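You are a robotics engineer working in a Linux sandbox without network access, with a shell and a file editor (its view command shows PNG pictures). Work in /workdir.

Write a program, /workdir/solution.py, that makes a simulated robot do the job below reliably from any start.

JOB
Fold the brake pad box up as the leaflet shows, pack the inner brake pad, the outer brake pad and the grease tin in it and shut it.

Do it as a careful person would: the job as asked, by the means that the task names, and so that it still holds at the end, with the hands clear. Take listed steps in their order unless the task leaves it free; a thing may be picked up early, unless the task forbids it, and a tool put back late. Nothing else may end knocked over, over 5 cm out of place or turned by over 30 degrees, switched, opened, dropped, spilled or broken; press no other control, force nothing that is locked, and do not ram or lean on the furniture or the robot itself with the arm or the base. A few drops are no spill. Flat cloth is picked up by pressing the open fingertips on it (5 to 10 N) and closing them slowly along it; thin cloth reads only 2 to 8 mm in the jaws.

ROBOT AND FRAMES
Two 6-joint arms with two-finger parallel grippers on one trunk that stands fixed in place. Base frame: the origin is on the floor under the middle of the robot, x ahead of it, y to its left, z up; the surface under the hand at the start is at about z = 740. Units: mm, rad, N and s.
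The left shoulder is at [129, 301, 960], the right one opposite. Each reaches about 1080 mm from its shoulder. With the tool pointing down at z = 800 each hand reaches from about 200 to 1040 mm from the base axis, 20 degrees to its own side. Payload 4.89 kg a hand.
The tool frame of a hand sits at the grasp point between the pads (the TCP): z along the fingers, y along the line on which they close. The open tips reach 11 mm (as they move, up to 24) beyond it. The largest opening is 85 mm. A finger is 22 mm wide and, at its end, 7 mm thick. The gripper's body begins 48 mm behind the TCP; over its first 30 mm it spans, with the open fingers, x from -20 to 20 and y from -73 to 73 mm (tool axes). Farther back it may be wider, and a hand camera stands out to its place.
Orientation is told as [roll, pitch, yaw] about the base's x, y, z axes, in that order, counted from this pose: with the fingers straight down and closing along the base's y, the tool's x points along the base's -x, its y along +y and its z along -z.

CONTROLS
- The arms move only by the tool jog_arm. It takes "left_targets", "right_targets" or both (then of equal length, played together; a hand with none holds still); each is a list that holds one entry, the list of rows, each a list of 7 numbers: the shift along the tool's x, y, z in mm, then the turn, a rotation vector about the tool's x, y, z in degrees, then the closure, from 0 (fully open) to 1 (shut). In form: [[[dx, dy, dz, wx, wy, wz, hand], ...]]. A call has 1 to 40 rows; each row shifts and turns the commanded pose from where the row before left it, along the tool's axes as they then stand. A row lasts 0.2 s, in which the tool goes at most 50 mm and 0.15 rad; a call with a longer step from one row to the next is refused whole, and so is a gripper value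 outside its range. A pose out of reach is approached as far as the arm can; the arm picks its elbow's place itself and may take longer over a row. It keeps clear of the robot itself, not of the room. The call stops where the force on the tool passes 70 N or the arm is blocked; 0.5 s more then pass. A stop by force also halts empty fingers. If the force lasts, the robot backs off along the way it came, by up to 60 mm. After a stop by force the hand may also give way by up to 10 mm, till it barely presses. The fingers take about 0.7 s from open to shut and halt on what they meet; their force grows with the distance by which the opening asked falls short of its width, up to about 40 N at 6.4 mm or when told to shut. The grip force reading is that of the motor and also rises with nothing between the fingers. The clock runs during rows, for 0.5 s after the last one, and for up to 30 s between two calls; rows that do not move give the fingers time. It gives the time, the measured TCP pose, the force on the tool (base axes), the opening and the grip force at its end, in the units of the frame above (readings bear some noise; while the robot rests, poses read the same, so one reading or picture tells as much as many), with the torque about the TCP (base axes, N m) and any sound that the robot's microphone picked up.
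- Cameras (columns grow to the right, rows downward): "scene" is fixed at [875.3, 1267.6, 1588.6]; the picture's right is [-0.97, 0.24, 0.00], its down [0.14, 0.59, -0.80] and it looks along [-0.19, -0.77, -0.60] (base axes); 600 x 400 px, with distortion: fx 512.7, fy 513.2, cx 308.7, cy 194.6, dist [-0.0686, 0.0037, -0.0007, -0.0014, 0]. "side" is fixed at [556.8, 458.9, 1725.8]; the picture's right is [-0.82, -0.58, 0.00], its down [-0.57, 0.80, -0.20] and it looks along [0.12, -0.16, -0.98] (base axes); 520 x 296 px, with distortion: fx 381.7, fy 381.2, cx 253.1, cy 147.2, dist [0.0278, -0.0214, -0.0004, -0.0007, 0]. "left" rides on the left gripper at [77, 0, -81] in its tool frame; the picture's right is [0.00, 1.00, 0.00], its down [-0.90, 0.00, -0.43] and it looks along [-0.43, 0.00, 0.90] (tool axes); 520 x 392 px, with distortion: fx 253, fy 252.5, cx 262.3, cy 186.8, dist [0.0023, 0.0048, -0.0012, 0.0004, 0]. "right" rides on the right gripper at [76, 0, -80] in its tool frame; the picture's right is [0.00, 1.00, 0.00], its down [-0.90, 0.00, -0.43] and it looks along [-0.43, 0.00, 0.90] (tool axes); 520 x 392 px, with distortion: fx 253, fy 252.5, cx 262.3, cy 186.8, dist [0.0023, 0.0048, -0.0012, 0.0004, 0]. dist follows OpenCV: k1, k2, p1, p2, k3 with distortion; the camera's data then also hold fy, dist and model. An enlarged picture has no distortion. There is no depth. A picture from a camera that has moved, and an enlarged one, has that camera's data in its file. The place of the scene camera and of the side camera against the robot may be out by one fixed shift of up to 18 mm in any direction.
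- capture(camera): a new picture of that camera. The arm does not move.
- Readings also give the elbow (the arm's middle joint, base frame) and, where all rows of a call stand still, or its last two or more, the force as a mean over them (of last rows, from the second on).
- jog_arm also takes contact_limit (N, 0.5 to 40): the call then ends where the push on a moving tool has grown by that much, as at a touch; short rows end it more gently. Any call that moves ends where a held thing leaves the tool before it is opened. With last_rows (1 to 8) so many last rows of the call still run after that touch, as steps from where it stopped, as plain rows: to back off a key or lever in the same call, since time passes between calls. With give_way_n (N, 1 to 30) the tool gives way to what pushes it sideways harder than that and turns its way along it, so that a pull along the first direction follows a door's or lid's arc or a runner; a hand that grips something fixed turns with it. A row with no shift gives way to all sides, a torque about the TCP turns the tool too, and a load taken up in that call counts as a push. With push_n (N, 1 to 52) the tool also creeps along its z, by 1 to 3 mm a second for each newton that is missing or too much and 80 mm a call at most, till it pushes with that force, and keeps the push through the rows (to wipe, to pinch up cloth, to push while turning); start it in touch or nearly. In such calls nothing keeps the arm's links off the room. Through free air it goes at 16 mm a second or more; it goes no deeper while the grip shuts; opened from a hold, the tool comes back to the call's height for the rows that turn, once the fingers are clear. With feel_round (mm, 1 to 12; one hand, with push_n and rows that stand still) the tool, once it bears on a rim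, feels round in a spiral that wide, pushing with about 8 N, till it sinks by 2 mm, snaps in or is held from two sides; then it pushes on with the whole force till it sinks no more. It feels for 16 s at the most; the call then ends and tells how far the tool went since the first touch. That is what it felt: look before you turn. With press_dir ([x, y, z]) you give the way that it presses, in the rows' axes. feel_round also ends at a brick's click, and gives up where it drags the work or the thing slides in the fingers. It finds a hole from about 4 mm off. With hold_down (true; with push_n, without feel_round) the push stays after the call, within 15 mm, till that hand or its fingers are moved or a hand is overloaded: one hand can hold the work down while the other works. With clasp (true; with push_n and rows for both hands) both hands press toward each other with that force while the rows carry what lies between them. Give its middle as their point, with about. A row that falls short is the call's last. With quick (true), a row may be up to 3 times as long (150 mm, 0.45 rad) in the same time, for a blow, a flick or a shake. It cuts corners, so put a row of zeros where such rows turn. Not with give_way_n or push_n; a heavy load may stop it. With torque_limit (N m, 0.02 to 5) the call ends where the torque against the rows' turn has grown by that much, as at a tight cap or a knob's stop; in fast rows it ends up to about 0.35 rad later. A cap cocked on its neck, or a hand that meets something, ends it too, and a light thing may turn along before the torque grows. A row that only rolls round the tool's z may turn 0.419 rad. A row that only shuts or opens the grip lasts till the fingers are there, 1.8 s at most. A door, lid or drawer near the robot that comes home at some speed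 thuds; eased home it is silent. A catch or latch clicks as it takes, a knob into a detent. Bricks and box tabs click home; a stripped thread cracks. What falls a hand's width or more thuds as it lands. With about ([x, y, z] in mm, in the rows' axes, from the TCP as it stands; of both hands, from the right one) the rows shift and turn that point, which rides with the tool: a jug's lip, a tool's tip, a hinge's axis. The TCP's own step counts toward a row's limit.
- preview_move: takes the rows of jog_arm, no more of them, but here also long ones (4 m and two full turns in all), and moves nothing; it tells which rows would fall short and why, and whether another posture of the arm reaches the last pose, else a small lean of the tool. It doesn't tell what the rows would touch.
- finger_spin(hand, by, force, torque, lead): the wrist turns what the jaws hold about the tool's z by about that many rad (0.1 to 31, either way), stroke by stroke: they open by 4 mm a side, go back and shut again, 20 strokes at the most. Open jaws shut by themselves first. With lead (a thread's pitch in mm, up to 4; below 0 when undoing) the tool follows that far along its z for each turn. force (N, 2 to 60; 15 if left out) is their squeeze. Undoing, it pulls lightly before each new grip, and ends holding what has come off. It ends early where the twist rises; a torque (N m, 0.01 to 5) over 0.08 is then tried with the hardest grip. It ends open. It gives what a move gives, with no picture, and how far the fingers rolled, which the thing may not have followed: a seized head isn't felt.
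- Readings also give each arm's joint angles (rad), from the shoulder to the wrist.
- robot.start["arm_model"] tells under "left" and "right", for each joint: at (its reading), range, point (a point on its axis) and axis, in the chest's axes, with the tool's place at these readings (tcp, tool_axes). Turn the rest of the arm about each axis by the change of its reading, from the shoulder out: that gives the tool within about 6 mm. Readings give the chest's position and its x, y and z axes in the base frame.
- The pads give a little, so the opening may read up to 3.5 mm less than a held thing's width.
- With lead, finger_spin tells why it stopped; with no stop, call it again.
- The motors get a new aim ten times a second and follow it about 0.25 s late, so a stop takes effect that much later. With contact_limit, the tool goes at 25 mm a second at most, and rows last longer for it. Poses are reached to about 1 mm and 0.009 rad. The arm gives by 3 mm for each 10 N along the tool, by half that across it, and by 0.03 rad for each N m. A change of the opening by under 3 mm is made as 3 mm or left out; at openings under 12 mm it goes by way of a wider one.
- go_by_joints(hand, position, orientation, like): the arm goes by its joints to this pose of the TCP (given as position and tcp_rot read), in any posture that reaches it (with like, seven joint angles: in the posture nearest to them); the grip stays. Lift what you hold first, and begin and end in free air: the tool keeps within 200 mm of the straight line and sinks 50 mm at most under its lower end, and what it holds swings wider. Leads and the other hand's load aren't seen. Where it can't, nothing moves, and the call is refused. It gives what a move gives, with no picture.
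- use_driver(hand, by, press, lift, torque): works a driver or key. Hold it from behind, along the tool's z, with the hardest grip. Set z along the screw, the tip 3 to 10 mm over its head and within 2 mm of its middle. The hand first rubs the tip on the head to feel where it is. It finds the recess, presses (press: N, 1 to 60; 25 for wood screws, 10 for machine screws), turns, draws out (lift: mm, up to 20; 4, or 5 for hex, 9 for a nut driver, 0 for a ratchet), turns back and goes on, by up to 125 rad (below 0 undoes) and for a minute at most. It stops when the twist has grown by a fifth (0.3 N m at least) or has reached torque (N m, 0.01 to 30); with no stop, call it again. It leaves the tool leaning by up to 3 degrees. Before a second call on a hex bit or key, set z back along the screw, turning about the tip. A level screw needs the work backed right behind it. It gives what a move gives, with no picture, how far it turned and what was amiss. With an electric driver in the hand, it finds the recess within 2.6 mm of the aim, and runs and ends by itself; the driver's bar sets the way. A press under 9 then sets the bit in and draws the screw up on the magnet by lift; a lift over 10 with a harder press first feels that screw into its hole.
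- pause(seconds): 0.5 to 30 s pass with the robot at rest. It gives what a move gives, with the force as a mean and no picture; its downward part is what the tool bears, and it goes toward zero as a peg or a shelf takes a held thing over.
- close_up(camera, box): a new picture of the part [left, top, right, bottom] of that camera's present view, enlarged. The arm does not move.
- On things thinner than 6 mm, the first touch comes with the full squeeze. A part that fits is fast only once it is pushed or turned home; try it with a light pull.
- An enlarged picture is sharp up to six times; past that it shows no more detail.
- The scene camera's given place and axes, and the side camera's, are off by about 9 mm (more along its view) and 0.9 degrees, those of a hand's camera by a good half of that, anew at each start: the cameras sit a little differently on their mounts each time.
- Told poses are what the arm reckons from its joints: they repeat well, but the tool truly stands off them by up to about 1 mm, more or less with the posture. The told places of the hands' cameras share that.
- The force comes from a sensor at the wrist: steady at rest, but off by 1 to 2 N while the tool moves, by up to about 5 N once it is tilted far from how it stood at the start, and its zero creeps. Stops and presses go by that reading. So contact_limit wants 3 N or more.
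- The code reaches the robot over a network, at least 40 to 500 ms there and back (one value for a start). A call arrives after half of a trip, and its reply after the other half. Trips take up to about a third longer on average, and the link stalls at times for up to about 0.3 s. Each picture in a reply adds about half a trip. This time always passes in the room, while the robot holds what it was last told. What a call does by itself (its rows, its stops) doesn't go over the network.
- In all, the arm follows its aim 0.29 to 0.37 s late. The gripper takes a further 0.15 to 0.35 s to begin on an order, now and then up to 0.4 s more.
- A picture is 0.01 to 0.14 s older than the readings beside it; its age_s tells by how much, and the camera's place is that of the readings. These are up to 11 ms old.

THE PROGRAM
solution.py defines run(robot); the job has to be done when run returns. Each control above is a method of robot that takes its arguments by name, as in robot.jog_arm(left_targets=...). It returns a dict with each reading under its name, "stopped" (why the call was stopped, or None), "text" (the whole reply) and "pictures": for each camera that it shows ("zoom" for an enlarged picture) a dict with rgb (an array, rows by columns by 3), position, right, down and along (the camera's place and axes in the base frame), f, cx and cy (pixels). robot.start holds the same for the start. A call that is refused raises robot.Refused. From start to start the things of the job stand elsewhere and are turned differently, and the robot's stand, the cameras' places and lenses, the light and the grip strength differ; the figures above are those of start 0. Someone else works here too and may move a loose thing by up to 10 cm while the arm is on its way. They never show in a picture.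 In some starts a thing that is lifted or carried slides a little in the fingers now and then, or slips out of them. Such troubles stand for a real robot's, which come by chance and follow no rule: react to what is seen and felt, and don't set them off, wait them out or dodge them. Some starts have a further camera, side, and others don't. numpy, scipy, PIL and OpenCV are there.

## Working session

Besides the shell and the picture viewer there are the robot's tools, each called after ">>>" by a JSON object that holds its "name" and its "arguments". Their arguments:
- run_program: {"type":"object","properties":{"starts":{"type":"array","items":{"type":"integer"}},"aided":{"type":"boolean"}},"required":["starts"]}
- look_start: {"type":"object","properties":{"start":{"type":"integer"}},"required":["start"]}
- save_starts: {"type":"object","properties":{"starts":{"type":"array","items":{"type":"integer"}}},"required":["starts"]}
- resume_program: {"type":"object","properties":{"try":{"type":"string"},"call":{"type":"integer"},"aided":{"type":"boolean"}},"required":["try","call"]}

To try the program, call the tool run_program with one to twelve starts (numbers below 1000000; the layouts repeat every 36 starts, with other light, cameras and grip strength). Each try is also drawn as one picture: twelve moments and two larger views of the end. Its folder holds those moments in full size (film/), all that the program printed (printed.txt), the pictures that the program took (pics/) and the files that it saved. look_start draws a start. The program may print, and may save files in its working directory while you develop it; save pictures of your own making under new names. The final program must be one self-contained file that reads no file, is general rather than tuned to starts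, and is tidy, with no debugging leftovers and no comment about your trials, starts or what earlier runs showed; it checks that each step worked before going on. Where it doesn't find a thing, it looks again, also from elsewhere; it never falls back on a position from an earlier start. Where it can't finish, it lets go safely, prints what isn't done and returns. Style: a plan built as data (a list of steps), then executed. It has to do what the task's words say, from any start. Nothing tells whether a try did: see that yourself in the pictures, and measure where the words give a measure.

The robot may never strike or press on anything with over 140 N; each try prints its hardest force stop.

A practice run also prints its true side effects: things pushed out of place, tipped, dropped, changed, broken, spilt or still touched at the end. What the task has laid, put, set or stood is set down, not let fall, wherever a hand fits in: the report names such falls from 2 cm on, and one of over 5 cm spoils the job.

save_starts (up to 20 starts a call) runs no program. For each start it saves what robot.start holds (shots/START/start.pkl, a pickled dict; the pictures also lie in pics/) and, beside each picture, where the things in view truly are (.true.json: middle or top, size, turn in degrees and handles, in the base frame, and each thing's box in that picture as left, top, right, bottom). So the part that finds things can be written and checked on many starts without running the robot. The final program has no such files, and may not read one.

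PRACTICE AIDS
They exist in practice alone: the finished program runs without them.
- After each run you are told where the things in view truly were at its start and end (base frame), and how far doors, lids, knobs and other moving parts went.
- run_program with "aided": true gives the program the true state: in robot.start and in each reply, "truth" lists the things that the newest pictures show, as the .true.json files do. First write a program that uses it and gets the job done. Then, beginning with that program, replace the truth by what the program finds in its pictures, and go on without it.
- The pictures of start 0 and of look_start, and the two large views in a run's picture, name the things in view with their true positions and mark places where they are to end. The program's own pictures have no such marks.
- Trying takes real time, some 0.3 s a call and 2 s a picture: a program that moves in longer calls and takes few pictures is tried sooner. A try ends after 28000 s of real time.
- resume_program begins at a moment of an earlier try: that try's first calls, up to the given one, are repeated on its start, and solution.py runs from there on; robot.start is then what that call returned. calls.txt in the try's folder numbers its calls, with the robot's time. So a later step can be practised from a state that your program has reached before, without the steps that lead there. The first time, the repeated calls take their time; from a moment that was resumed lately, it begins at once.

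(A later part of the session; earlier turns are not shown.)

```bash
cd /workdir; cat src/a_base.py src/b_box.py src/c_see.py
```

```text
"""Fold the brake pad box, pack the two pads and the grease tin, and shut it.

Lengths are in mm, angles in degrees. A hand's pose is (tip, R): the point where the shut
fingers end, and the tool's axes. The box frame has its origin on the table under the middle
of the box's floor, y towards the lid and z up.
"""
import contextlib
import itertools
from collections import namedtuple

import cv2
import numpy as np
from scipy.optimize import least_squares
from scipy.spatial import cKDTree
from scipy.spatial.transform import Rotation

X, Y, Z = np.eye(3)
HANDS = ('left', 'right')
OTHER = {'left': 'right', 'right': 'left'}
SIGN = {'left': 1, 'right': -1}
TOOL_DOWN = np.diag([-1., 1., -1.])
TABLE_Z = 740.
TIP = 24.
FINGER = 11.
FULL_OPENING = 85.2
SHOULDER = {hand: np.array([60., 420 * SIGN[hand], 960]) for hand in HANDS}


class Trouble(Exception):
    """A step can't go on the way it was planned."""


# ---------------------------------------------------------------- geometry

def vec(*parts):
    return np.array(parts, float)


def unit(v):
    return v / np.linalg.norm(v)


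def sin(deg):
    return np.sin(np.radians(deg))


def cos(deg):
    return np.cos(np.radians(deg))


def heading(deg):
    return vec(cos(deg), sin(deg), 0)


def bearing(v):
    return np.degrees(np.arctan2(v[1], v[0]))


def wrap(deg):
    return (deg + 180) % 360 - 180


def spin(turn):
    """The rotation by a vector whose length is in degrees."""
    return cv2.Rodrigues(np.radians(turn))[0]


def turn_of(R):
    return np.degrees(Rotation.from_matrix(R).as_rotvec())


def tool(camera_side, lean_to=None, lean=0):
    """Axes of a tool that points down, with its x to camera_side and its wrist leant over."""
    R = np.column_stack([camera_side, np.cross(camera_side, Z), -Z])
    return spin(np.cross(Z, lean_to) * lean) @ R if lean else R


def stack(poses):
    return np.array([p[0] for p in poses]), np.array([p[1] for p in poses])


def resting_on(point, R):
    """The pose in which the lowest corner of the shut fingers touches the point."""
    return point + R[:, :2] @ (vec(FINGER, 7) * np.clip(R[2, :2] * 10, -1, 1)), R


def finger_shortfall(opening):
    """How far the fingertips stay behind the tip point at this opening."""
    return 57 - np.sqrt(57.5 ** 2 - (37 - (FULL_OPENING - opening) / 2) ** 2)


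# ---------------------------------------------------------------- the arms' shape

# Balls that cover the gripper: tool x, tool y, height over the tip, radius.
GRIPPER = np.array([
    (0, 0, 13, 13), (0, 0, 32, 15), (0, 17, 56, 18), (0, -17, 56, 18), (0, 44, 90, 20),
    (0, -44, 90, 20), (0, 0, 88, 22), (0, 28, 116, 22), (0, -28, 116, 22), (-38, 0, 127, 22),
    (82, 0, 127, 26), (52, 0, 152, 14), (0, 0, 150, 41), (0, 0, 188, 41), (0, 0, 226, 41)], float)
LINK_RADII = vec(42, 42, 42, 42, 46, 42, 42, 42, 42, 42, 44, 48, 63, 60, 66, 52, 52, 52, 52, 62)
RADII = np.concatenate([GRIPPER[:, 3], LINK_RADII])
JOINT_STIFFNESS = vec(2000, 2000, 2000, 500, 500, 500)


def gripper_balls(tips, Rs):
    return tips[:, None] + np.einsum('nij,kj->nki', Rs, GRIPPER[:, :3] * (1, 1, -1))


class Posture:
    """Where an arm's joints and links lie for a row of hand poses."""

    def __init__(self, hand, tips, Rs):
        s = SIGN[hand]
        self.z = z = Rs[:, :, 2]
        self.wrist = wrist = tips - 266 * z
        self.shoulder = shoulder = SHOULDER[hand] + 0 * tips
        out = wrist - shoulder
        radius = np.maximum(np.hypot(out[:, 0], out[:, 1]), 135)
        pan = np.arctan2(out[:, 1], out[:, 0]) + s * np.arcsin(134 / radius)
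        ahead = np.stack([np.cos(pan), np.sin(pan), 0 * pan], 1)
        self.across = across = s * np.cross(ahead, Z)
        bend = -s * np.cross(z, across)
        self.bend = bend = bend / np.linalg.norm(bend, axis=1, keepdims=True)
        self.knuckle = knuckle = wrist - 100 * bend
        far, high = ((knuckle - shoulder) * ahead).sum(1), knuckle[:, 2] - 960
        span = np.hypot(far, high)
        fold = np.arccos(np.clip((span ** 2 - 425 ** 2 - 392 ** 2) / (2 * 425 * 392), -1, 1))
        rise = np.arctan2(far, high) - np.arctan2(392 * np.sin(fold), 425 + 392 * np.cos(fold))
        self.elbow = elbow = shoulder + 425 * (np.sin(rise)[:, None] * ahead + np.cos(rise)[:, None] * Z)
        self.pan = np.degrees(pan)
        self.roll = roll = np.degrees(np.arctan2((Rs[:, :, 1] * bend).sum(1), -(Rs[:, :, 0] * bend).sum(1)))
        self.slack = np.minimum.reduce([2 * (812 - span), far - 170, 5 * (172 - abs(roll))])
        fore, upper = knuckle - 130 * across, elbow + 138 * across
        links = [wrist + 8 * z, wrist - 22 * z, wrist + 20 * bend, wrist - 50 * bend, knuckle + 20 * across,
                 knuckle - 50 * across, fore - 20 * across]
        links += [fore + (elbow - fore) * k for k in (.15, .32, .49, .66, .83)]
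        links += [elbow, elbow + 80 * across, upper + 10 * across]
        links += [upper + (shoulder - elbow) * k for k in (.2, .4, .6, .8, 1)]
        self.balls = np.concatenate([gripper_balls(tips, Rs), np.stack(links, 1)], 1)

    def compliance(self):
        """How far the tip gives for each newton, in the first of the poses."""
        z, tip = self.z[0], self.wrist[0] + 266 * self.z[0]
        axes = ((Z, self.shoulder), (self.across[0], self.shoulder), (self.across[0], self.elbow),
                (self.across[0], self.knuckle), (self.bend[0], self.wrist), (z, self.wrist))
        J = np.array([np.cross(axis, tip - point[0]) for axis, point in axes]).T
        return .85 * (J / JOINT_STIFFNESS @ J.T / 1000 + .17 * np.eye(3) + .13 * np.outer(z, z))


def gaps(a, ra, b, rb):
    """Smallest gap between each set of balls in a and the balls b."""
    d2 = (a * a).sum(-1)[..., None] + (b * b).sum(-1) - 2 * a @ b.T
    return (np.sqrt(np.maximum(d2, 0)) - ra[:, None] - rb).min((-1, -2))


# ---------------------------------------------------------------- the shapes of the box and the things

CARD = 3.
Panel = namedtuple('Panel', 'parent hinge out outline')


def both_halves(half):
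    return half + [(-x, y) for x, y in reversed(half)]


def flat_panels():
    """Every panel of the flat blank: what it hangs on, its crease and its outline."""
    panels = {
        'floor': Panel(None, (0, 0), Y, both_halves([(91.5, -74), (91.5, 74)])),
        'front wall': Panel('floor', (0, -74), -Y, both_halves([(93, -117), (93, -78), (91.5, -74)])),
        'wall top': Panel('front wall', (0, -117), -Y, both_halves([(88.5, -124), (89, -117)])),
        'inner wall': Panel('wall top', (0, -124), -Y, both_halves(
            [(32, -164), (35, -167), (65, -167), (68, -164), (85.2, -164), (88.5, -124)])),
        'back wall': Panel('floor', (0, 74), Y, both_halves([(91.5, 74), (91.5, 117)])),
        'lid': Panel('back wall', (0, 117), Y, both_halves([(87, 117), (87, 255)])),
        'flap': Panel('lid', (0, 255), Y, both_halves([(81.5, 255), (70.5, 289.5)])),
    }
    for s, name in ((-1, 'left '), (1, 'right ')):
        for part, parent, hinge, out, outline in (
                ('side', 'floor', (91.5, 0), s * X, [(91.5, -70.7), (134.5, -70.7), (134.5, 70.7), (91.5, 70.7)]),
                ('front ear', name + 'side', (0, -70.7), -Y,
                 [(94.5, -126), (121.5, -126), (132.3, -106), (132.3, -70.7), (94.5, -70.7)]),
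                ('back ear', name + 'side', (0, 70.7), Y,
                 [(94.5, 70.7), (132.3, 70.7), (132.3, 100), (122, 120), (94.5, 120)]),
                ('wing', 'lid', (87, 0), s * X, [(87, 122), (94, 124), (100, 128), (107.5, 135.5), (115.4, 148),
                                                 (121.7, 161), (121.7, 234), (87, 248)])):
            panels[name + part] = Panel(parent, (s * hinge[0], hinge[1]), out, [(s * x, y) for x, y in outline[::s]])
    return panels


PANELS = flat_panels()
FLAT = {name: 0. for name in PANELS}
SIDE_NAME = {-1: 'left ', 1: 'right '}


def rim(outline, spacing):
    """Points along a counter-clockwise outline, with its direction at each."""
    points, along = [], []
    for a, b in zip(np.array(outline, float), np.roll(outline, -1, 0)):
        n = max(1, round(np.linalg.norm(b - a) / spacing))
        points += [a + (b - a) * (i + .5) / n for i in range(n)]
        along += [unit(b - a)] * n
    return np.array(points), np.array(along)


def raised(points, z):
    points = np.asarray(points, float)
    return np.concatenate([points, np.full(points.shape[:-1] + (1,), float(z))], -1)


def fold(angles):
    """For each panel (R, t) that takes its flat points to where they are at these crease angles."""
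    frames = {'floor': (np.eye(3), np.zeros(3))}
    for name, panel in PANELS.items():
        if panel.parent:
            R, t = frames[panel.parent]
            turn, hinge = spin(vec(panel.out[1], -panel.out[0], 0) * angles[name]), vec(*panel.hinge, CARD / 2)
            frames[name] = R @ turn, R @ (hinge - turn @ hinge) + t
    return frames


def card_points(angles):
    """Points that outline the folded card in the box frame, for keeping clear of it."""
    return np.concatenate([raised(rim(PANELS[name].outline, 14)[0], CARD / 2) @ R.T + t
                           for name, (R, t) in fold(angles).items()])


class Place(namedtuple('Place', 'origin yaw')):
    """A frame that stands upright on the table."""

    @property
    def axes(self):
        c, s = cos(self.yaw), sin(self.yaw)
        return np.array([[c, -s, 0], [s, c, 0], [0, 0, 1]])

    def to_base(self, points):
        return self.origin + points @ self.axes.T

    def to_local(self, points):
        return (points - self.origin) @ self.axes

    def pose(self, local):
        return (self.to_base(local[0]), self.axes @ local[1]) + tuple(local[2:])

    def moved(self, dx, dy, turn=0):
        return Place(self.origin + (dx, dy, 0), self.yaw + turn)


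def slab(outline, low, high):
    return np.concatenate([raised(outline, low), raised(outline, high)])


def placed(parts, place, angles=None):
    """The points of each slab in the base frame; angles are those of the box's creases."""
    if angles is None:
        return [place.to_base(points) for points in parts.values()]
    return [place.to_base(parts[name] @ R.T + t) for name, (R, t) in fold(angles).items()]


THING_HEIGHT = 18.
BOX = {name: slab(panel.outline, 0, CARD) for name, panel in PANELS.items()}
RIMS = {name: np.stack([raised(points, 0), raised(points, CARD), raised(points + along, 0)], 1)
        for name, panel in PANELS.items() for points, along in [rim(panel.outline, 7)]}
PAD = {'lining': slab(both_halves([(34, -21), (43, -8), (43, 8), (34, 21)]), 0, THING_HEIGHT),
       'lugs': slab(both_halves([(54, -7), (54, 7)]), 0, 6)}
TIN = {'lid': slab([23 * heading(t)[:2] for t in range(0, 360, 15)], 0, THING_HEIGHT)}
INNER, OUTER, GREASE = 'inner brake pad', 'outer brake pad', 'grease tin'
SOLIDS = {INNER: PAD, OUTER: PAD, GREASE: TIN}


# ---------------------------------------------------------------- pictures

def sample(image, uv):
    """Image values at pixel places of any shape; 0 off the picture."""
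    flat = uv.reshape(-1, 2).astype(np.float32)
    rows = np.resize(flat, (len(flat) // 1024 + 1, 1024, 2))
    values = cv2.remap(image.astype(np.float32, copy=False), rows, None, cv2.INTER_LINEAR)
    return values.ravel()[:len(flat)].reshape(uv.shape[:-1])


class Camera:
    """What is learnt about one camera: how it sits on its mount (shift, turn), and its table colour."""

    def __init__(self, shift, turn):
        self.error, self.spread = np.zeros(6), np.repeat([shift, turn], 3)
        self.table_colour, self.known = None, False


class View:
    """A picture with its camera. warmth is 0 on the table, about 0.4 on greys and 0.75 on card."""

    def __init__(self, picture, camera, arms):
        self.picture, self.camera = picture, camera
        self.told_axes = np.column_stack([picture['right'], picture['down'], picture['along']])
        self.seen = np.ones(picture['rgb'].shape[:2], np.float32)
        for balls in arms:
            self.hide(balls)
        log = np.log(cv2.GaussianBlur(picture['rgb'].astype(np.float32) + 4, (0, 0), .7))
        cool = cv2.blur(log[..., 0] - log[..., 2], (5, 5))
        shown = (self.seen > 0) & (log[..., 1] > np.percentile(log[..., 1], 75) - 1)
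        colour = np.median(log[shown & (cool < np.percentile(cool[shown], 4) + .17)], 0)
        if camera.table_colour is None or colour[0] - colour[2] < camera.table_colour[0] - camera.table_colour[2] + .12:
            camera.table_colour = colour
        log -= camera.table_colour
        self.warmth = log[..., 0] - log[..., 2]
        self.green = log[..., 1] - (log[..., 0] + log[..., 2]) / 2
        self.light = log.mean(2)
        self.table = (self.warmth < .22) & (self.light > -1.3)

    @property
    def position(self):
        return self.picture['position'] + self.told_axes @ self.camera.error[:3]

    def local(self, points):
        return (points - self.position) @ (self.told_axes @ spin(self.camera.error[3:]))

    def hide(self, balls):
        for ball, local, radius in zip(balls, self.local(balls), RADII):
            if local[2] > max(60, radius + 20) and np.hypot(*local[:2]) < 1.5 * local[2]:
                size = self.picture['f'] * (radius + 4) * np.linalg.norm(local) / local[2] ** 2
                cv2.circle(self.seen, tuple(int(u) for u in self.project(ball)), int(size), 0, -1)

    def project(self, points):
        """Pixel places of points; those behind or far beside the camera land off the picture."""
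        p, local = self.picture, self.local(points)
        depth = np.maximum(local[..., 2], 1e-3)
        x, y = np.clip(local[..., 0] / depth, -4, 4), np.clip(local[..., 1] / depth, -4, 4)
        k1, k2, p1, p2, k3 = p['dist'] if p.get('dist') is not None else np.zeros(5)
        r2 = np.minimum(x * x + y * y, 2)
        gain = 1 + r2 * (k1 + r2 * (k2 + r2 * k3))
        x, y = x * gain + 2 * p1 * x * y + p2 * (r2 + 2 * x * x), y * gain + p1 * (r2 + 2 * y * y) + 2 * p2 * x * y
        return np.stack([p['f'] * x + p['cx'], p.get('fy', p['f']) * y + p['cy']], -1)

    def mask(self, slabs, grow=0):
        """The pixels that convex slabs cover, each given by its corners."""
        mask = np.zeros(self.seen.shape, np.uint8)
        for corners in slabs:
            cv2.fillConvexPoly(mask, cv2.convexHull(np.round(self.project(corners) * 8).astype(np.int32)), 1, shift=3)
        return cv2.dilate(mask, np.ones((2 * grow + 1,) * 2, np.uint8)) if grow else mask

    def evidence(self, solid):
        """+1 where the picture has the solid's colour, -1 on what it may lie on, else 0."""
        card = (self.warmth > .57) & (self.warmth < .95) & (self.light > -1.4)
        if solid is BOX:
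            return (card * 1. - self.table) * self.seen
        if solid is PAD:
            like = (self.warmth > .2) & (self.warmth < .57) & (self.light < -.15)
        else:
            like = (self.warmth > .9) | (self.warmth > .4) & (self.light > .25) & (self.green < .035)
        return np.where(like, 1., -1. * (card | self.table)) * self.seen

    def shadows(self, slabs, place):
        """The outlines that slabs cover on the level of a place, in its frame."""
        rays = [corners - self.position for corners in slabs]
        feet = [self.position + ray * (place.origin[2] - self.position[2]) / ray[:, 2:].clip(None, -1) for ray in rays]
        return [cv2.convexHull(place.to_local(points)[:, :2].clip(-500, 500).astype(np.float32))[:, 0] for points in feet]


def match_shape(layers, outlines, height, middle, half, cell, yaws, count=1, ring=30):
    """The places near middle where flat outlines best cover evidence, as (place, score up to 1).

    layers are pairs of a view and an image that is +1 on the thing and -1 around it.
    """
    n = round((max(np.linalg.norm(outline, axis=1).max() for outline in outlines) + ring) / cell) + 1
    steps = cell * np.arange(-(half // cell) - n, half // cell + n + 1)
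    grid = middle + raised(np.stack(np.meshgrid(steps, steps), -1), 0)
    found = np.clip(sum(sample(image, view.project(grid + height * Z)) for view, image in layers), -1, 1)
    brush = cv2.getStructuringElement(cv2.MORPH_ELLIPSE, (2 * round(ring / cell) + 1,) * 2)
    scores = []
    for yaw in yaws:
        shape = np.zeros((2 * n + 1,) * 2, np.uint8)
        for outline in outlines:
            corners = Place(np.zeros(3), yaw).to_base(raised(outline, 0))[:, :2] / cell + n
            cv2.fillPoly(shape, [np.round(corners * 16).astype(np.int32)], 1, shift=4)
        around = cv2.dilate(shape, brush) - shape
        template = (shape / shape.sum() - around / around.sum()).astype(np.float32) / 2
        scores.append(cv2.matchTemplate(found, template, cv2.TM_CCORR))
    which, best, matches = np.argmax(scores, 0), np.max(scores, 0), []
    for _ in range(count):
        _, score, _, (col, row) = cv2.minMaxLoc(best)
        matches.append((Place(grid[row + n, col + n], float(yaws[which[row, col]])), score))
        cv2.circle(best, (col, row), round(42 / cell), -1, -1)
    return matches


def outline_edges(view, place, angles, reach):
    """Where the box's outline against the table lies in the view, up to reach pixels off.

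    Gives which rim points were found, on which face, with their normals and pixel places,
    and how many should have been found.
    """
    uv = view.project(np.concatenate(placed(RIMS, place, angles)))
    along = uv[:, 2] - uv[:, 0]
    normal = along[:, ::-1] * (1, -1) / (np.linalg.norm(along, axis=1, keepdims=True) + 1e-9)
    index, normal = np.tile(np.arange(len(uv)), 2), np.concatenate([normal, -normal])
    face = np.argmax((uv[index, :2] * normal[:, None]).sum(-1), 1)
    steps = np.arange(-reach - 3, reach + 3.1, .5)
    lines = uv[index, face][:, None] + steps[:, None] * normal[:, None]
    covered = sample(view.mask(placed(BOX, place, angles)), lines)
    keep = (covered[:, (steps >= 2) & (steps <= 4)].max(1) < .5) & (sample(view.seen, lines[:, abs(steps) <= 3]).min(1) > .99)
    keep &= np.tile(np.linalg.norm(along, axis=1) > .3 * np.median(np.linalg.norm(along, axis=1)), 2)
    index, face, normal, lines = index[keep], face[keep], normal[keep], lines[keep]
    warmth, rows = sample(view.warmth, lines), np.arange(len(lines))
    table = sample(view.table * view.seen, lines) > .5
    due = table[:, 2 * reach + 12] | (sample(view.evidence(BOX), lines[:, 2 * reach + 12]) > .5)
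    due &= covered[keep, 2 * reach - 4] > .5
    drop = (warmth[:, 4:-8] - warmth[:, 8:-4]) * (warmth[:, :-12] > .55) * table[:, 12:]
    at = np.argmax(drop, 1)
    window = warmth[rows[:, None], at[:, None] + np.arange(13)]
    share = (window - window[:, -1:]) / np.maximum(window[:, :1] - window[:, -1:], .1)
    pixels = lines[rows, at] + normal * (np.clip(share, 0, 1).sum(1, keepdims=True) - .5) / 2
    found = drop[rows, at] > .14
    return index[found], face[found], normal[found], pixels[found], (due | found).sum()


Sighting = namedtuple('Sighting', 'place angles share')


def fit_outline(views, place, angles, loose=(), cameras=(), reaches=(12, 5, 3)):
    """Fit the place, the loose creases and the cameras' errors to the outline in the views."""
    sure = cameras or views[0].camera.known
    spread = np.concatenate([[60, 60, 30, .05 if sure else 4], np.full(len(loose), 4.)]
                            + [camera.spread / 2 for camera in cameras])
    x = np.concatenate([np.zeros(4 + len(loose))] + [camera.error for camera in cameras])

    def state(x):
        for i, camera in enumerate(cameras):
            camera.error = x[4 + len(loose) + 6 * i:][:6]
        return (Place(place.origin + x[[0, 1, 3]], place.yaw + x[2]),
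                {**angles, **{name: angles[name] + d for name, d in zip(loose, x[4:])}})

    def misfit(x):
        points = np.concatenate(placed(RIMS, *state(x)))
        return np.concatenate([((view.project(points[index, face]) - pixels) * normal).sum(1)
                               for view, (index, face, normal, pixels, _) in zip(views, edges)] + [x / spread])

    for reach in reaches:
        edges = [outline_edges(view, *state(x), reach) for view in views]
        x = least_squares(misfit, x, loss='soft_l1', f_scale=reach / 8, x_scale=spread, ftol=1e-4, max_nfev=15).x
    close = abs(misfit(x)[:-len(x)]) < 1.5
    return Sighting(place.moved(*x[:3]), state(x)[1], close.sum() / max(sum(edge[-1] for edge in edges), 60))


def guess_angles(view, place, expected, names):
    """Angles of these creases at which the box best covers what looks like card; unseen ones stay as expected."""
    evidence, angles, brush = view.evidence(BOX), dict(expected), np.ones((5, 5), np.uint8)
    table = cv2.erode((evidence < 0).astype(np.uint8), brush)
    doubt = (view.picture['f'] / np.linalg.norm(view.position - place.origin)) ** 2

    def score(name, angle):
        covered = view.mask(placed(BOX, place, {**angles, name: angle}))
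        return (np.sum((evidence > 0) & (cv2.dilate(covered, brush) > 0)) - np.sum((table & covered) > 0)
                - doubt * (abs(angle - expected[name]) + 60 * (angle != expected[name])))
    for name in names:
        tried = range(-60 if 'ear' in name else 0, 121, 10)
        angles[name] = max([expected[name], *tried], key=lambda angle: score(name, angle))
    return angles


def sight_box(view, place, guesses, loose=(), unsure=()):
    """The box near this place, starting from each guess of its crease angles.

    The loose creases may be a few degrees off these, the unsure ones anywhere.
    """
    def places(angles):
        yield place
        outlines = view.shadows(placed(BOX, place, angles), place)
        yield match_shape([(view, view.evidence(BOX))], outlines, 0, place.origin, 140, 4,
                          place.yaw + np.arange(-45, 46, 3))[0][0]
    best = Sighting(place, guesses[0], 0)
    for angles in guesses:
        for start in places(angles):
            rough = fit_outline([view], start, guess_angles(view, start, angles, unsure), reaches=(12, 5)).place
            found = fit_outline([view], rough, guess_angles(view, rough, angles, unsure), loose, reaches=(7, 4, 3))
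            best = max(best, found, key=lambda sighting: sighting.share)
            if best.share > .85:
                return best
    return best


def find_blank(views):
    return match_shape([(view, view.evidence(BOX) - .5 * view.seen * (view.warmth < .55)) for view in views],
                       [panel.outline for panel in PANELS.values()], CARD, vec(700, 100, TABLE_Z), 560, 8,
                       range(0, 360, 4))[0]


TABLE_HALF = vec(465, 352)


def find_table(views, blank):
    layers = [(view, np.where(view.table & (view.light > -.7), 1., -.5) * view.seen
               * (1 - view.mask(placed(BOX, blank, FLAT), 2))) for view in views]
    outline = TABLE_HALF * np.array([(-1, -1), (1, -1), (1, 1), (-1, 1)])
    rough = match_shape(layers, [outline], 0, blank.origin, 400, 12, range(0, 180, 3), ring=48)[0][0]
    return match_shape(layers, [outline], 0, rough.origin, 40, 4, rough.yaw + np.arange(-3, 3.1, .5))[0]


LEAFLET_HALF, LEAFLET_HEIGHT, LEAFLET_RIDGE, LEAFLET_DEPTH = 210, 265, 134, 193
LEAFLET_CORNERS = np.array([(x, y, z) for x in (-LEAFLET_HALF, LEAFLET_HALF)
                            for y, z in ((0, 0), (LEAFLET_RIDGE, LEAFLET_HEIGHT), (LEAFLET_DEPTH, 0))], float)


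def find_leaflet(view, table):
    """The standing leaflet, a bright grey-white sheet; its frame has y from its foot to the back."""
    white = np.where((view.warmth > .2) & (view.warmth < .6), np.clip(view.light, -.2, 1), -.2)
    slope, tall = unit(vec(0, LEAFLET_RIDGE, LEAFLET_HEIGHT)), np.hypot(LEAFLET_RIDGE, LEAFLET_HEIGHT)
    points, along = rim(both_halves([(LEAFLET_HALF, 0), (LEAFLET_HALF, tall)]), 45)
    inward = along[:, ::-1] * (-1, 1)

    def scores(places, band, blur):
        image = cv2.GaussianBlur((white * view.seen).astype(np.float32), (0, 0), blur)
        weight = cv2.GaussianBlur(view.seen, (0, 0), blur)
        local = np.stack([(points + k * band * inward) @ np.array([X, slope]) for k in (1, -1)])
        uv = view.project(np.array([place.to_base(local) for place in places]))
        seen = sample(weight, uv)
        value = sample(image, uv) / np.maximum(seen, .3)
        return (np.clip(value[:, 0] - value[:, 1], -.3, .3) * (seen.min(1) > .3)).mean(1)

    places = [Place(table.to_base(vec(x, y, 0)), table.yaw + turn)
              for x, y in itertools.product(*[np.arange(-half, half, 25) for half in TABLE_HALF])
              for turn in (0, 90, 180, 270)]
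    places = [place for place in places if place.to_local(view.position)[1] < 0]
    best = places[np.argmax(scores(places, 28, 4))]
    for step, band, blur in ((10, 16, 2.5), (4, 9, 1.2)):
        places = [best.moved(i * step, j * step, k * step / 4) for i, j, k in itertools.product(range(-3, 4), repeat=3)]
        found = scores(places, band, blur)
        best = places[np.argmax(found)]
    return best, found.max()


def spot_things(view, solid, middle, half, ignored):
    """Rough places of pads or tins within half of middle; ignored are slabs that hold none."""
    evidence = view.evidence(solid) * (1 - view.mask(ignored, 2))
    outlines = [corners[:len(corners) // 2, :2] for corners in solid.values()]
    matches = match_shape([(view, evidence)], outlines, THING_HEIGHT * .6, middle, half, 3,
                          range(0, 180, 10) if solid is PAD else [0], count=4, ring=18)
    return [place for place, score in matches if score > .58]


def sight_thing(view, solid, place):
    """The exact place of a pad or tin that is within about 15 mm of this one, and its score."""
    layers = [(view, view.evidence(solid))]
    for half, turns in ((18, np.arange(-16, 17, 4)), (4, np.arange(-4, 4.1, 1))):
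        outlines = view.shadows(placed(solid, place), place)
        place, score = match_shape(layers, outlines, 0, place.origin, half, 1,
                                   place.yaw + (turns if solid is PAD else np.zeros(1)), ring=7)[0]
    return place, score


def inked(image):
    """The lettering in an image, cropped to its extent and brought to one size and contrast."""
    word = cv2.morphologyEx((image > .45).astype(np.uint8), cv2.MORPH_CLOSE, np.ones((5, 15), np.uint8))
    stats = cv2.connectedComponentsWithStats(word)[2][1:]
    if not len(stats):
        return np.zeros((16, 80))
    x, y, width, height, _ = stats[np.argmax(stats[:, 4])]
    ink = cv2.GaussianBlur(cv2.resize(image[y:y + height, x:x + width].astype(np.float32), (80, 16)), (0, 0), 1.2)
    return (ink - ink.mean()) / (ink.std() + 1e-6)


def read_label(view, place):
    """Which pad this is, by the word on its lining, and by how much that word fits better."""
    grid = raised(np.stack(np.meshgrid(np.arange(-38, 38, .25), np.arange(15, -15, -.25)), -1), THING_HEIGHT)
    face = sample(view.picture['rgb'].mean(2), view.project(place.to_base(grid)))
    ground = np.median(face)
    ink = inked((face - ground) / max(np.percentile(face, 99) - ground, 1))
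    fits = {}
    for name in (INNER, OUTER):
        letters = [cv2.putText(np.zeros((70, 70), np.uint8), letter, (8, 58), cv2.FONT_HERSHEY_SIMPLEX, 2, 1, 9)
                   for letter in name[:5].upper()]
        word = inked(np.hstack([np.pad(letter[:, letter.any(0)], ((0, 0), (3, 3))) for letter in letters]))
        fits[name] = max((ink * word).mean(), (ink[::-1, ::-1] * word).mean())
    return max(fits, key=fits.get), abs(fits[INNER] - fits[OUTER])
```

View /workdir/runs/107_start87/pics/489_right.png

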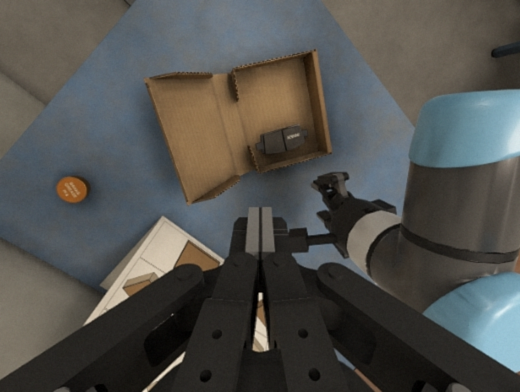

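```bash
cd /workdir; cat src/g_job.py | sed -n 1,345p
```

```text
# ---------------------------------------------------------------- the job

OVERVIEWS = [{'left': (vec(x, left, 1090), tool(-X, -X, lean)), 'right': (vec(x, right, 1090), tool(-X, -X, lean))}
             for x, left, right, lean in ((480, 350, -150, 0), (560, 520, 100, 10), (560, 100, -320, 10))]
OVERDRAW = 1.2
# Where a camera best stands: on a cone of some angle about an axis of the box frame.
FROM_ABOVE, ASLANT, FROM_BEHIND, FROM_LOW = (Z, 0), (Z, 22), (vec(0, .7, 1), 0), (Z, 52)


class Job:
    def __init__(self, robot):
        self.robot, self.arms, self.room = robot, Arms(robot), Room()
        self.cameras = {name: Camera(5, .5) if name in HANDS else Camera(12, .9) for name in robot.start['pictures']}
        self.pressing, self.held = set(), {}
        self.creased, self.packed, self.done, self.tried = [], [], [], []
        self.named = False      # whether it is known which pad is which

    # ------------------------------------------------------------ getting about

    def route(self, hand, pose, winding=False):
        """A free way to the pose, or None; the other hand makes way if it has nothing to do."""
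        arms, other = self.arms, OTHER[hand]

        def leg(start, goal):
            return plan_route(self.room, hand, start, goal, arms.posture(other).balls[0], self.held.get(hand), winding)[1]

        def plan():
            direct = leg(arms.aim[hand], pose)
            if direct or hand in self.held:
                return direct
            legs = leg(arms.aim[hand], REST[hand]), leg(REST[hand], pose)
            return legs[0] + legs[1] if all(legs) else None
        arms.aim[hand] = arms.pose(hand)
        near = between(Posture(hand, *stack([pose])).balls, arms.posture(other).balls)[0] < 30
        poses = None if near and self.is_idle(other) else plan()
        if poses is None and self.is_idle(other):
            self.part(other)
            poses = plan()
        return poses

    def follow(self, hand, poses):
        if poses is None:
            raise Trouble(f'the {hand} arm has no free way')
        if hand not in self.held:
            self.arms.closure[hand] = 1.
        self.arms.play({hand: poses})

    def travel(self, hand, pose):
        self.follow(hand, self.route(hand, pose) or self.route(hand, pose, winding=True))

    def part(self, hand):
        """Send a hand to its rest; where the arms bar each other's way, they first edge apart."""
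        arms, room = self.arms, self.room
        for mover in 3 * (hand, OTHER[hand]):
            if self.is_idle(hand) and self.is_idle(mover):
                arms.aim[mover], other = arms.pose(mover), arms.posture(OTHER[mover]).balls[0]
                poses = (plan_route(room, mover, arms.aim[mover], REST[mover], other)[1]
                         or side_step(room, mover, arms.aim[mover], other))
                if poses:
                    self.follow(mover, poses)

    def is_idle(self, hand):
        return hand not in self.pressing and hand not in self.held and not self.is_resting(hand)

    def is_resting(self, hand):
        return np.linalg.norm(self.arms.pose(hand)[0] - REST[hand][0]) < 20

    def rest(self, hand):
        if not self.is_resting(hand):
            self.travel(hand, REST[hand])

    def approach(self, hand, pose, above=45, width=0):
        """Come down on a pose from above, stopping at any touch on the way."""
        if self.is_idle(OTHER[hand]):
            self.part(OTHER[hand])
        self.travel(hand, (pose[0] + above * Z, pose[1]))
        self.arms.open(hand, width)
        self.arms.true_up(hand)
        self.arms.go(hand, (*pose, 8), limit=6)

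    def press_on(self, hand, pose, force):
        """Set a hand's fingertips down at the pose and bear on what is there."""
        self.approach(hand, (pose[0] + 6 * Z, pose[1]), above=50)
        self.pressing.add(hand)
        self.arms.nudge(hand, -8 * Z, 2)
        self.arms.settle(hand, -force * Z, Z)
        if self.arms.push(hand)[2] > -force / 2 or abs(self.arms.pose(hand)[0][2] - pose[0][2]) > 6:
            raise Trouble(f'the {hand} hand came down at the wrong height')

    def lift_off(self, hand):
        if -self.arms.push(hand)[2] > 12:
            self.arms.settle(hand, -4 * Z, rounds=1)
        self.arms.go(hand, *[(self.arms.aim[hand][0] + up * Z, self.arms.aim[hand][1], step)
                             for up, step in ((8, 4), (60, 20))])
        self.pressing.discard(hand)

    def slide(self, contacts, places, force):
        """Draw something through the places with fingertips that bear on it."""
        def tips(place):
            return {hand: resting_on(place.to_base(spot), R) for hand, (spot, R) in contacts.items()}
        for hand in HANDS:
            if hand not in contacts:
                self.rest(hand)
        for hand, pose in tips(places[0]).items():
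            self.press_on(hand, pose, force)
        for i in range(0, len(places) - 1, 2):
            start, end = tips(places[i]), tips(places[min(i + 2, len(places) - 1)])
            rows = int(max(np.linalg.norm(end[hand][0] - start[hand][0]) for hand in contacts) / 6) + 1
            self.arms.play({hand: [(self.arms.aim[hand][0] + (end[hand][0] - start[hand][0]) * (k + 1) / rows, R)
                                   for k in range(rows)] for hand, (_, R) in contacts.items()})
            for hand in contacts:
                if np.hypot(*self.arms.push(hand)[:2]) > force + 4:
                    raise Trouble('the slide met something')
                self.arms.settle(hand, -force * Z, Z, rounds=1)
        for hand in contacts:
            self.lift_off(hand)

    # ------------------------------------------------------------ looking

    def capture(self, camera):
        picture = self.robot.capture(camera=camera)['pictures'][camera]
        return View(picture, self.cameras[camera], [self.arms.posture(hand).balls[0] for hand in HANDS])

    def go_look(self, hands, points, distance, cost=None, others=None):
        """Take one of these hands to where it sees the points well; gives that hand."""
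        middle, ways = points.mean(0), []
        for hand in hands:
            def price(eyes, Rs):
                return angle_to(Rs, self.arms.pose(hand)[1]) / 20 + (cost(eyes, Rs) if cost else slant(eyes - middle, Z) / 2)
            idle = len(hands) > 1 and self.is_idle(OTHER[hand])
            other = RESTING[OTHER[hand]] if idle else self.arms.posture(OTHER[hand]).balls
            balls = other if others is None else np.concatenate([other, others])
            ways += [(*way, hand) for way in viewpoints(self.room, hand, points, balls, distance, price)]
        for _, pose, hand in sorted(ways, key=lambda way: -way[0]):
            if len(hands) > 1 and self.is_idle(OTHER[hand]):
                self.rest(OTHER[hand])
            poses = self.route(hand, pose)
            if poses:
                self.follow(hand, poses)
                return hand
        raise Trouble('no hand can get a view')

    def box_points(self):
        return self.room.card()[1::7]

    def see_box(self, view, guesses=(), unsure=(), least=.75):
        """Update the box's place and the unsure creases from a view; gives how far it has moved."""
        room = self.room
        found = sight_box(view, room.box, [room.angles, *guesses], self.creased, unsure)
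        if found.share < least:
            raise Trouble("the box isn't seen where it should be")
        moved = np.linalg.norm(found.place.to_base(RIMS['floor']) - room.box.to_base(RIMS['floor']), axis=-1).max()
        room.box = found.place
        room.angles.update({name: found.angles[name] for name in unsure})
        return moved

    def look_at_box(self, hands=HANDS, guesses=(), unsure=(), sight=FROM_ABOVE):
        """Find the box with a hand's camera, from other sides and from farther off if need be."""
        box, (axis, slope), eyes_before = self.room.box, sight, []
        for distance, least in ((340, .85), (380, .85), (430, .75), (480, .6)):
            def cost(eyes, Rs):
                return abs(slant(eyes - box.origin, box.axes @ axis) - slope) / 2 + sum(
                    np.maximum(200 - np.linalg.norm(eyes - eye, axis=1), 0) / 5 for eye in eyes_before)
            view = self.capture(self.go_look(hands, self.box_points(), distance, cost))
            try:
                return self.see_box(view, guesses, unsure, least)
            except Trouble:
                eyes_before.append(view.position)
        raise Trouble("the box isn't found")

    def survey(self):
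        """Find the blank, the table, the leaflet and the three things."""
        for poses in [{}] + OVERVIEWS:
            for hand, pose in poses.items():
                self.travel(hand, pose)
            if self.take_in({name: self.capture(name) for name in self.cameras}):
                return
        raise Trouble("the blank, the table, the leaflet and the parts aren't all seen")

    def take_in(self, views):
        room, near = self.room, [views[hand] for hand in HANDS]
        fixed = [view for name, view in views.items() if name not in HANDS]
        rough, score = max((find_blank([view]) for view in views.values()), key=lambda match: match[1])
        box = max((sight_box(view, rough, [FLAT]) for view in near), key=lambda sighting: sighting.share)
        if score < .6 or box.share < .6:
            return False
        for view in fixed:
            view.camera.error = np.zeros(6)
            apparent = sight_box(view, box.place, [FLAT]).place
            view.camera.error[:3] = (box.place.origin - apparent.origin) @ view.told_axes
            fit_outline([view] + near, box.place, FLAT, cameras=[view.camera])
        table, table_score = find_table([views['scene']] + near, box.place)
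        leaflet, leaflet_score = find_leaflet(views['scene'], table)
        if table_score < .3 or leaflet_score < .1:
            return False
        room.box, room.table, room.leaflet, things = box.place, table, leaflet, {}
        for solid, names in ((PAD, (INNER, OUTER)), (TIN, (GREASE,))):
            places = []
            for view in [views['scene']] + list(views.values()):
                for place in self.spot(view, solid, table.origin, 500):
                    if all(np.linalg.norm(place.origin - known.origin) > 42 for known in places):
                        places.append(place)
            things.update(zip(names, places))
        if len(things) < len(SOLIDS):
            return False
        room.things, self.named = things, False
        return True

    def spot(self, view, solid, middle, half):
        """Places on the table or in the box at which the view shows such a thing, but for packed ones."""
        room = self.room
        ignored = [room.leaflet.to_base(LEAFLET_CORNERS)]
        berths = [room.box.to_base(BERTHS[name][0]) for name in self.packed]
        return [place for place in spot_things(view, solid, middle * (1, 1, 0) + TABLE_Z * Z, half, ignored)
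                if room.from_table_edge(place.origin) > 10
                and all(np.linalg.norm(place.origin - berth) > 25 for berth in berths)]

    def look_at_thing(self, name):
        """Find a thing exactly, near where it was or else wherever a camera shows one."""
        room, solid = self.room, SOLIDS[name]

        def leads():
            yield room.things[name].origin, 220
            if solid is PAD and not self.named:
                yield room.things[name].origin, 220
            yield room.things[name].origin, 380
            for camera in self.cameras.keys() - set(HANDS):
                for hand in HANDS:
                    self.rest(hand)
                for place in self.spot(self.capture(camera), solid, room.table.origin, 500):
                    yield place.origin, 260
            for x in (0, -280, 280):
                yield room.table.to_base(x * X), 450
        for middle, distance in leads():
            around = middle + raised([distance * .3 * heading(t)[:2] for t in range(0, 360, 45)], 0)
            hand = self.go_look(HANDS, around, distance)
            view = self.capture(hand)
            places = self.spot(view, solid, middle, int(.8 * distance))
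            for place in sorted(places, key=lambda place: np.linalg.norm(place.origin - middle)):
                in_box = (abs(room.box.to_local(place.origin)[:2]) < (91, 74)).all()
                place, score = sight_thing(view, solid, Place(place.origin + in_box * CARD * Z, place.yaw))
                if score > .55 and (solid is TIN or self.name_pad(hand, view, place) == name):
                    room.things[name] = place
                    return
        raise Trouble(f"the {name} isn't found")

    def name_pad(self, hand, view, place):
        """Read a pad's label in a close-up and note its place under that name."""
        uv = view.project(np.concatenate(placed(PAD, place)))
        box = np.clip([*(uv.min(0) - 6), *(uv.max(0) + 6)], 0, np.tile(view.seen.shape[::-1], 2))
        zoom = self.robot.close_up(camera=hand, box=[int(k) for k in box])['pictures']['zoom']
        name, lead = read_label(View(zoom, self.cameras[hand], []), place)
        things, other = self.room.things, OUTER if name == INNER else INNER
        if lead < .04 or name in self.packed:
            return None
        if not self.named and other == min(INNER, OUTER, key=lambda pad: np.linalg.norm(things[pad].origin - place.origin)):
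            things[other] = things[name]
        things[name], self.named = place, True
        return name

    def calibrate(self):
        """Learn how the hands' cameras sit, from views of the flat blank from several sides; then survey anew."""
        room, views = self.room, []
        for hand in HANDS:
            self.rest(OTHER[hand])
            before = []

            def cost(eyes, Rs):
                return slant(eyes - room.box.origin, Z) / 4 - np.min([
                    np.minimum(angle_to(Rs, R), 150) / 4 + np.minimum(np.linalg.norm(eyes - eye, axis=1), 250) / 12
                    for eye, R in before] or [0], axis=0)
            for _ in range(3):
                views.append(self.capture(self.go_look([hand], self.box_points(), 340, cost)))
                before.append((views[-1].position, self.arms.pose(hand)[1]))
        self.see_box(views[-1])
        cameras = [self.cameras[hand] for hand in HANDS]
        found = fit_outline(views, room.box, FLAT, cameras=cameras, reaches=(18, 12, 5, 3))
        if found.share < .85:
            for camera in cameras:
                camera.error = np.zeros(6)
            raise Trouble("the views of the blank don't agree")
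        for camera in cameras:
            camera.known = True
        self.rest(HANDS[-1])
        near = dict(zip(HANDS, views[::3]))
        self.take_in({name: near.get(name) or self.capture(name) for name in self.cameras})
        room.box = found.place

    # ------------------------------------------------------------ making room

    def choosers(self):
        """The ways to do each of the steps that are still to come."""
        angles, choosers = dict(self.room.angles), [Shutter()]
        for step in PLAN:
            if step.fold and step.name not in self.done:
                choosers.append(Chooser(step.fold, angles))
                angles.update(step.leaves)
        return choosers

    def make_room(self):
        """Slide the box to where both hands reach all that is left to do, and clear the table around it."""
        room, choosers, slides = self.room, self.choosers(), 0
        for _ in range(14):
            goal = work_place(room, choosers, 2 + 2 * slides, [0] if self.creased else range(-45, 46, 15))
            slid, turned = way_of_box(room.box, goal)
            swept, fingers = room.low_card(slid + turned), goal.to_base(footing(choosers))
            shift, turn = np.linalg.norm(goal.origin - room.box.origin), abs(wrap(goal.yaw - room.box.yaw))
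            in_way = room.things_near(fingers, 43) + room.things_near(swept, 35 if shift or turn else 20)
            if in_way:
                name = max(in_way, key=lambda name: best_grasp(room, name, room.things[name]))
                self.clear_away(name, np.concatenate([points + radius * heading(t) for t in range(0, 360, 60)
                                                      for points, radius in ((swept[::2], 25), (fingers, 34))]))
            elif shift or turn:
                self.slide_box(*((slid[:8], False) if shift > 30 or not turn else (turned, True)))
                slides += shift < 175
            else:
                return
        raise Trouble("the box doesn't get to its place")

    def slide_box(self, places, turning):
        """The fingers creep on the card as they draw it, so they go farther than the box is to."""
        room, start, end = self.room, places[0], places[-1]
        beyond = start.moved(*(OVERDRAW * (end.origin - start.origin))[:2], OVERDRAW * (end.yaw - start.yaw))
        drawn = way_of_box(start, beyond)[turning]
        self.slide(box_presses(room, drawn, turning, self.packed), drawn, 30 if self.packed else 15)
        room.box = end
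        self.look_at_box()

    def clear_away(self, name, keep_off):
        """Set a thing down off these points, unless it turns out to lie elsewhere."""
        was = self.room.things[name].origin
        self.look_at_thing(name)
        if np.linalg.norm(self.room.things[name].origin - was) < 30:
            self.draw_near(name)
            hand, grasp, pose = clearing(self.room, name, keep_off)
            self.pick_up(name, hand, grasp)
            self.travel(hand, lifted(pose))
            self.let_down(hand, *pose)

    def draw_near(self, name):
        """Slide a thing that can't be grasped where it lies."""
        for _ in range(4):
            if best_grasp(self.room, name, self.room.things[name]) > 4:
```

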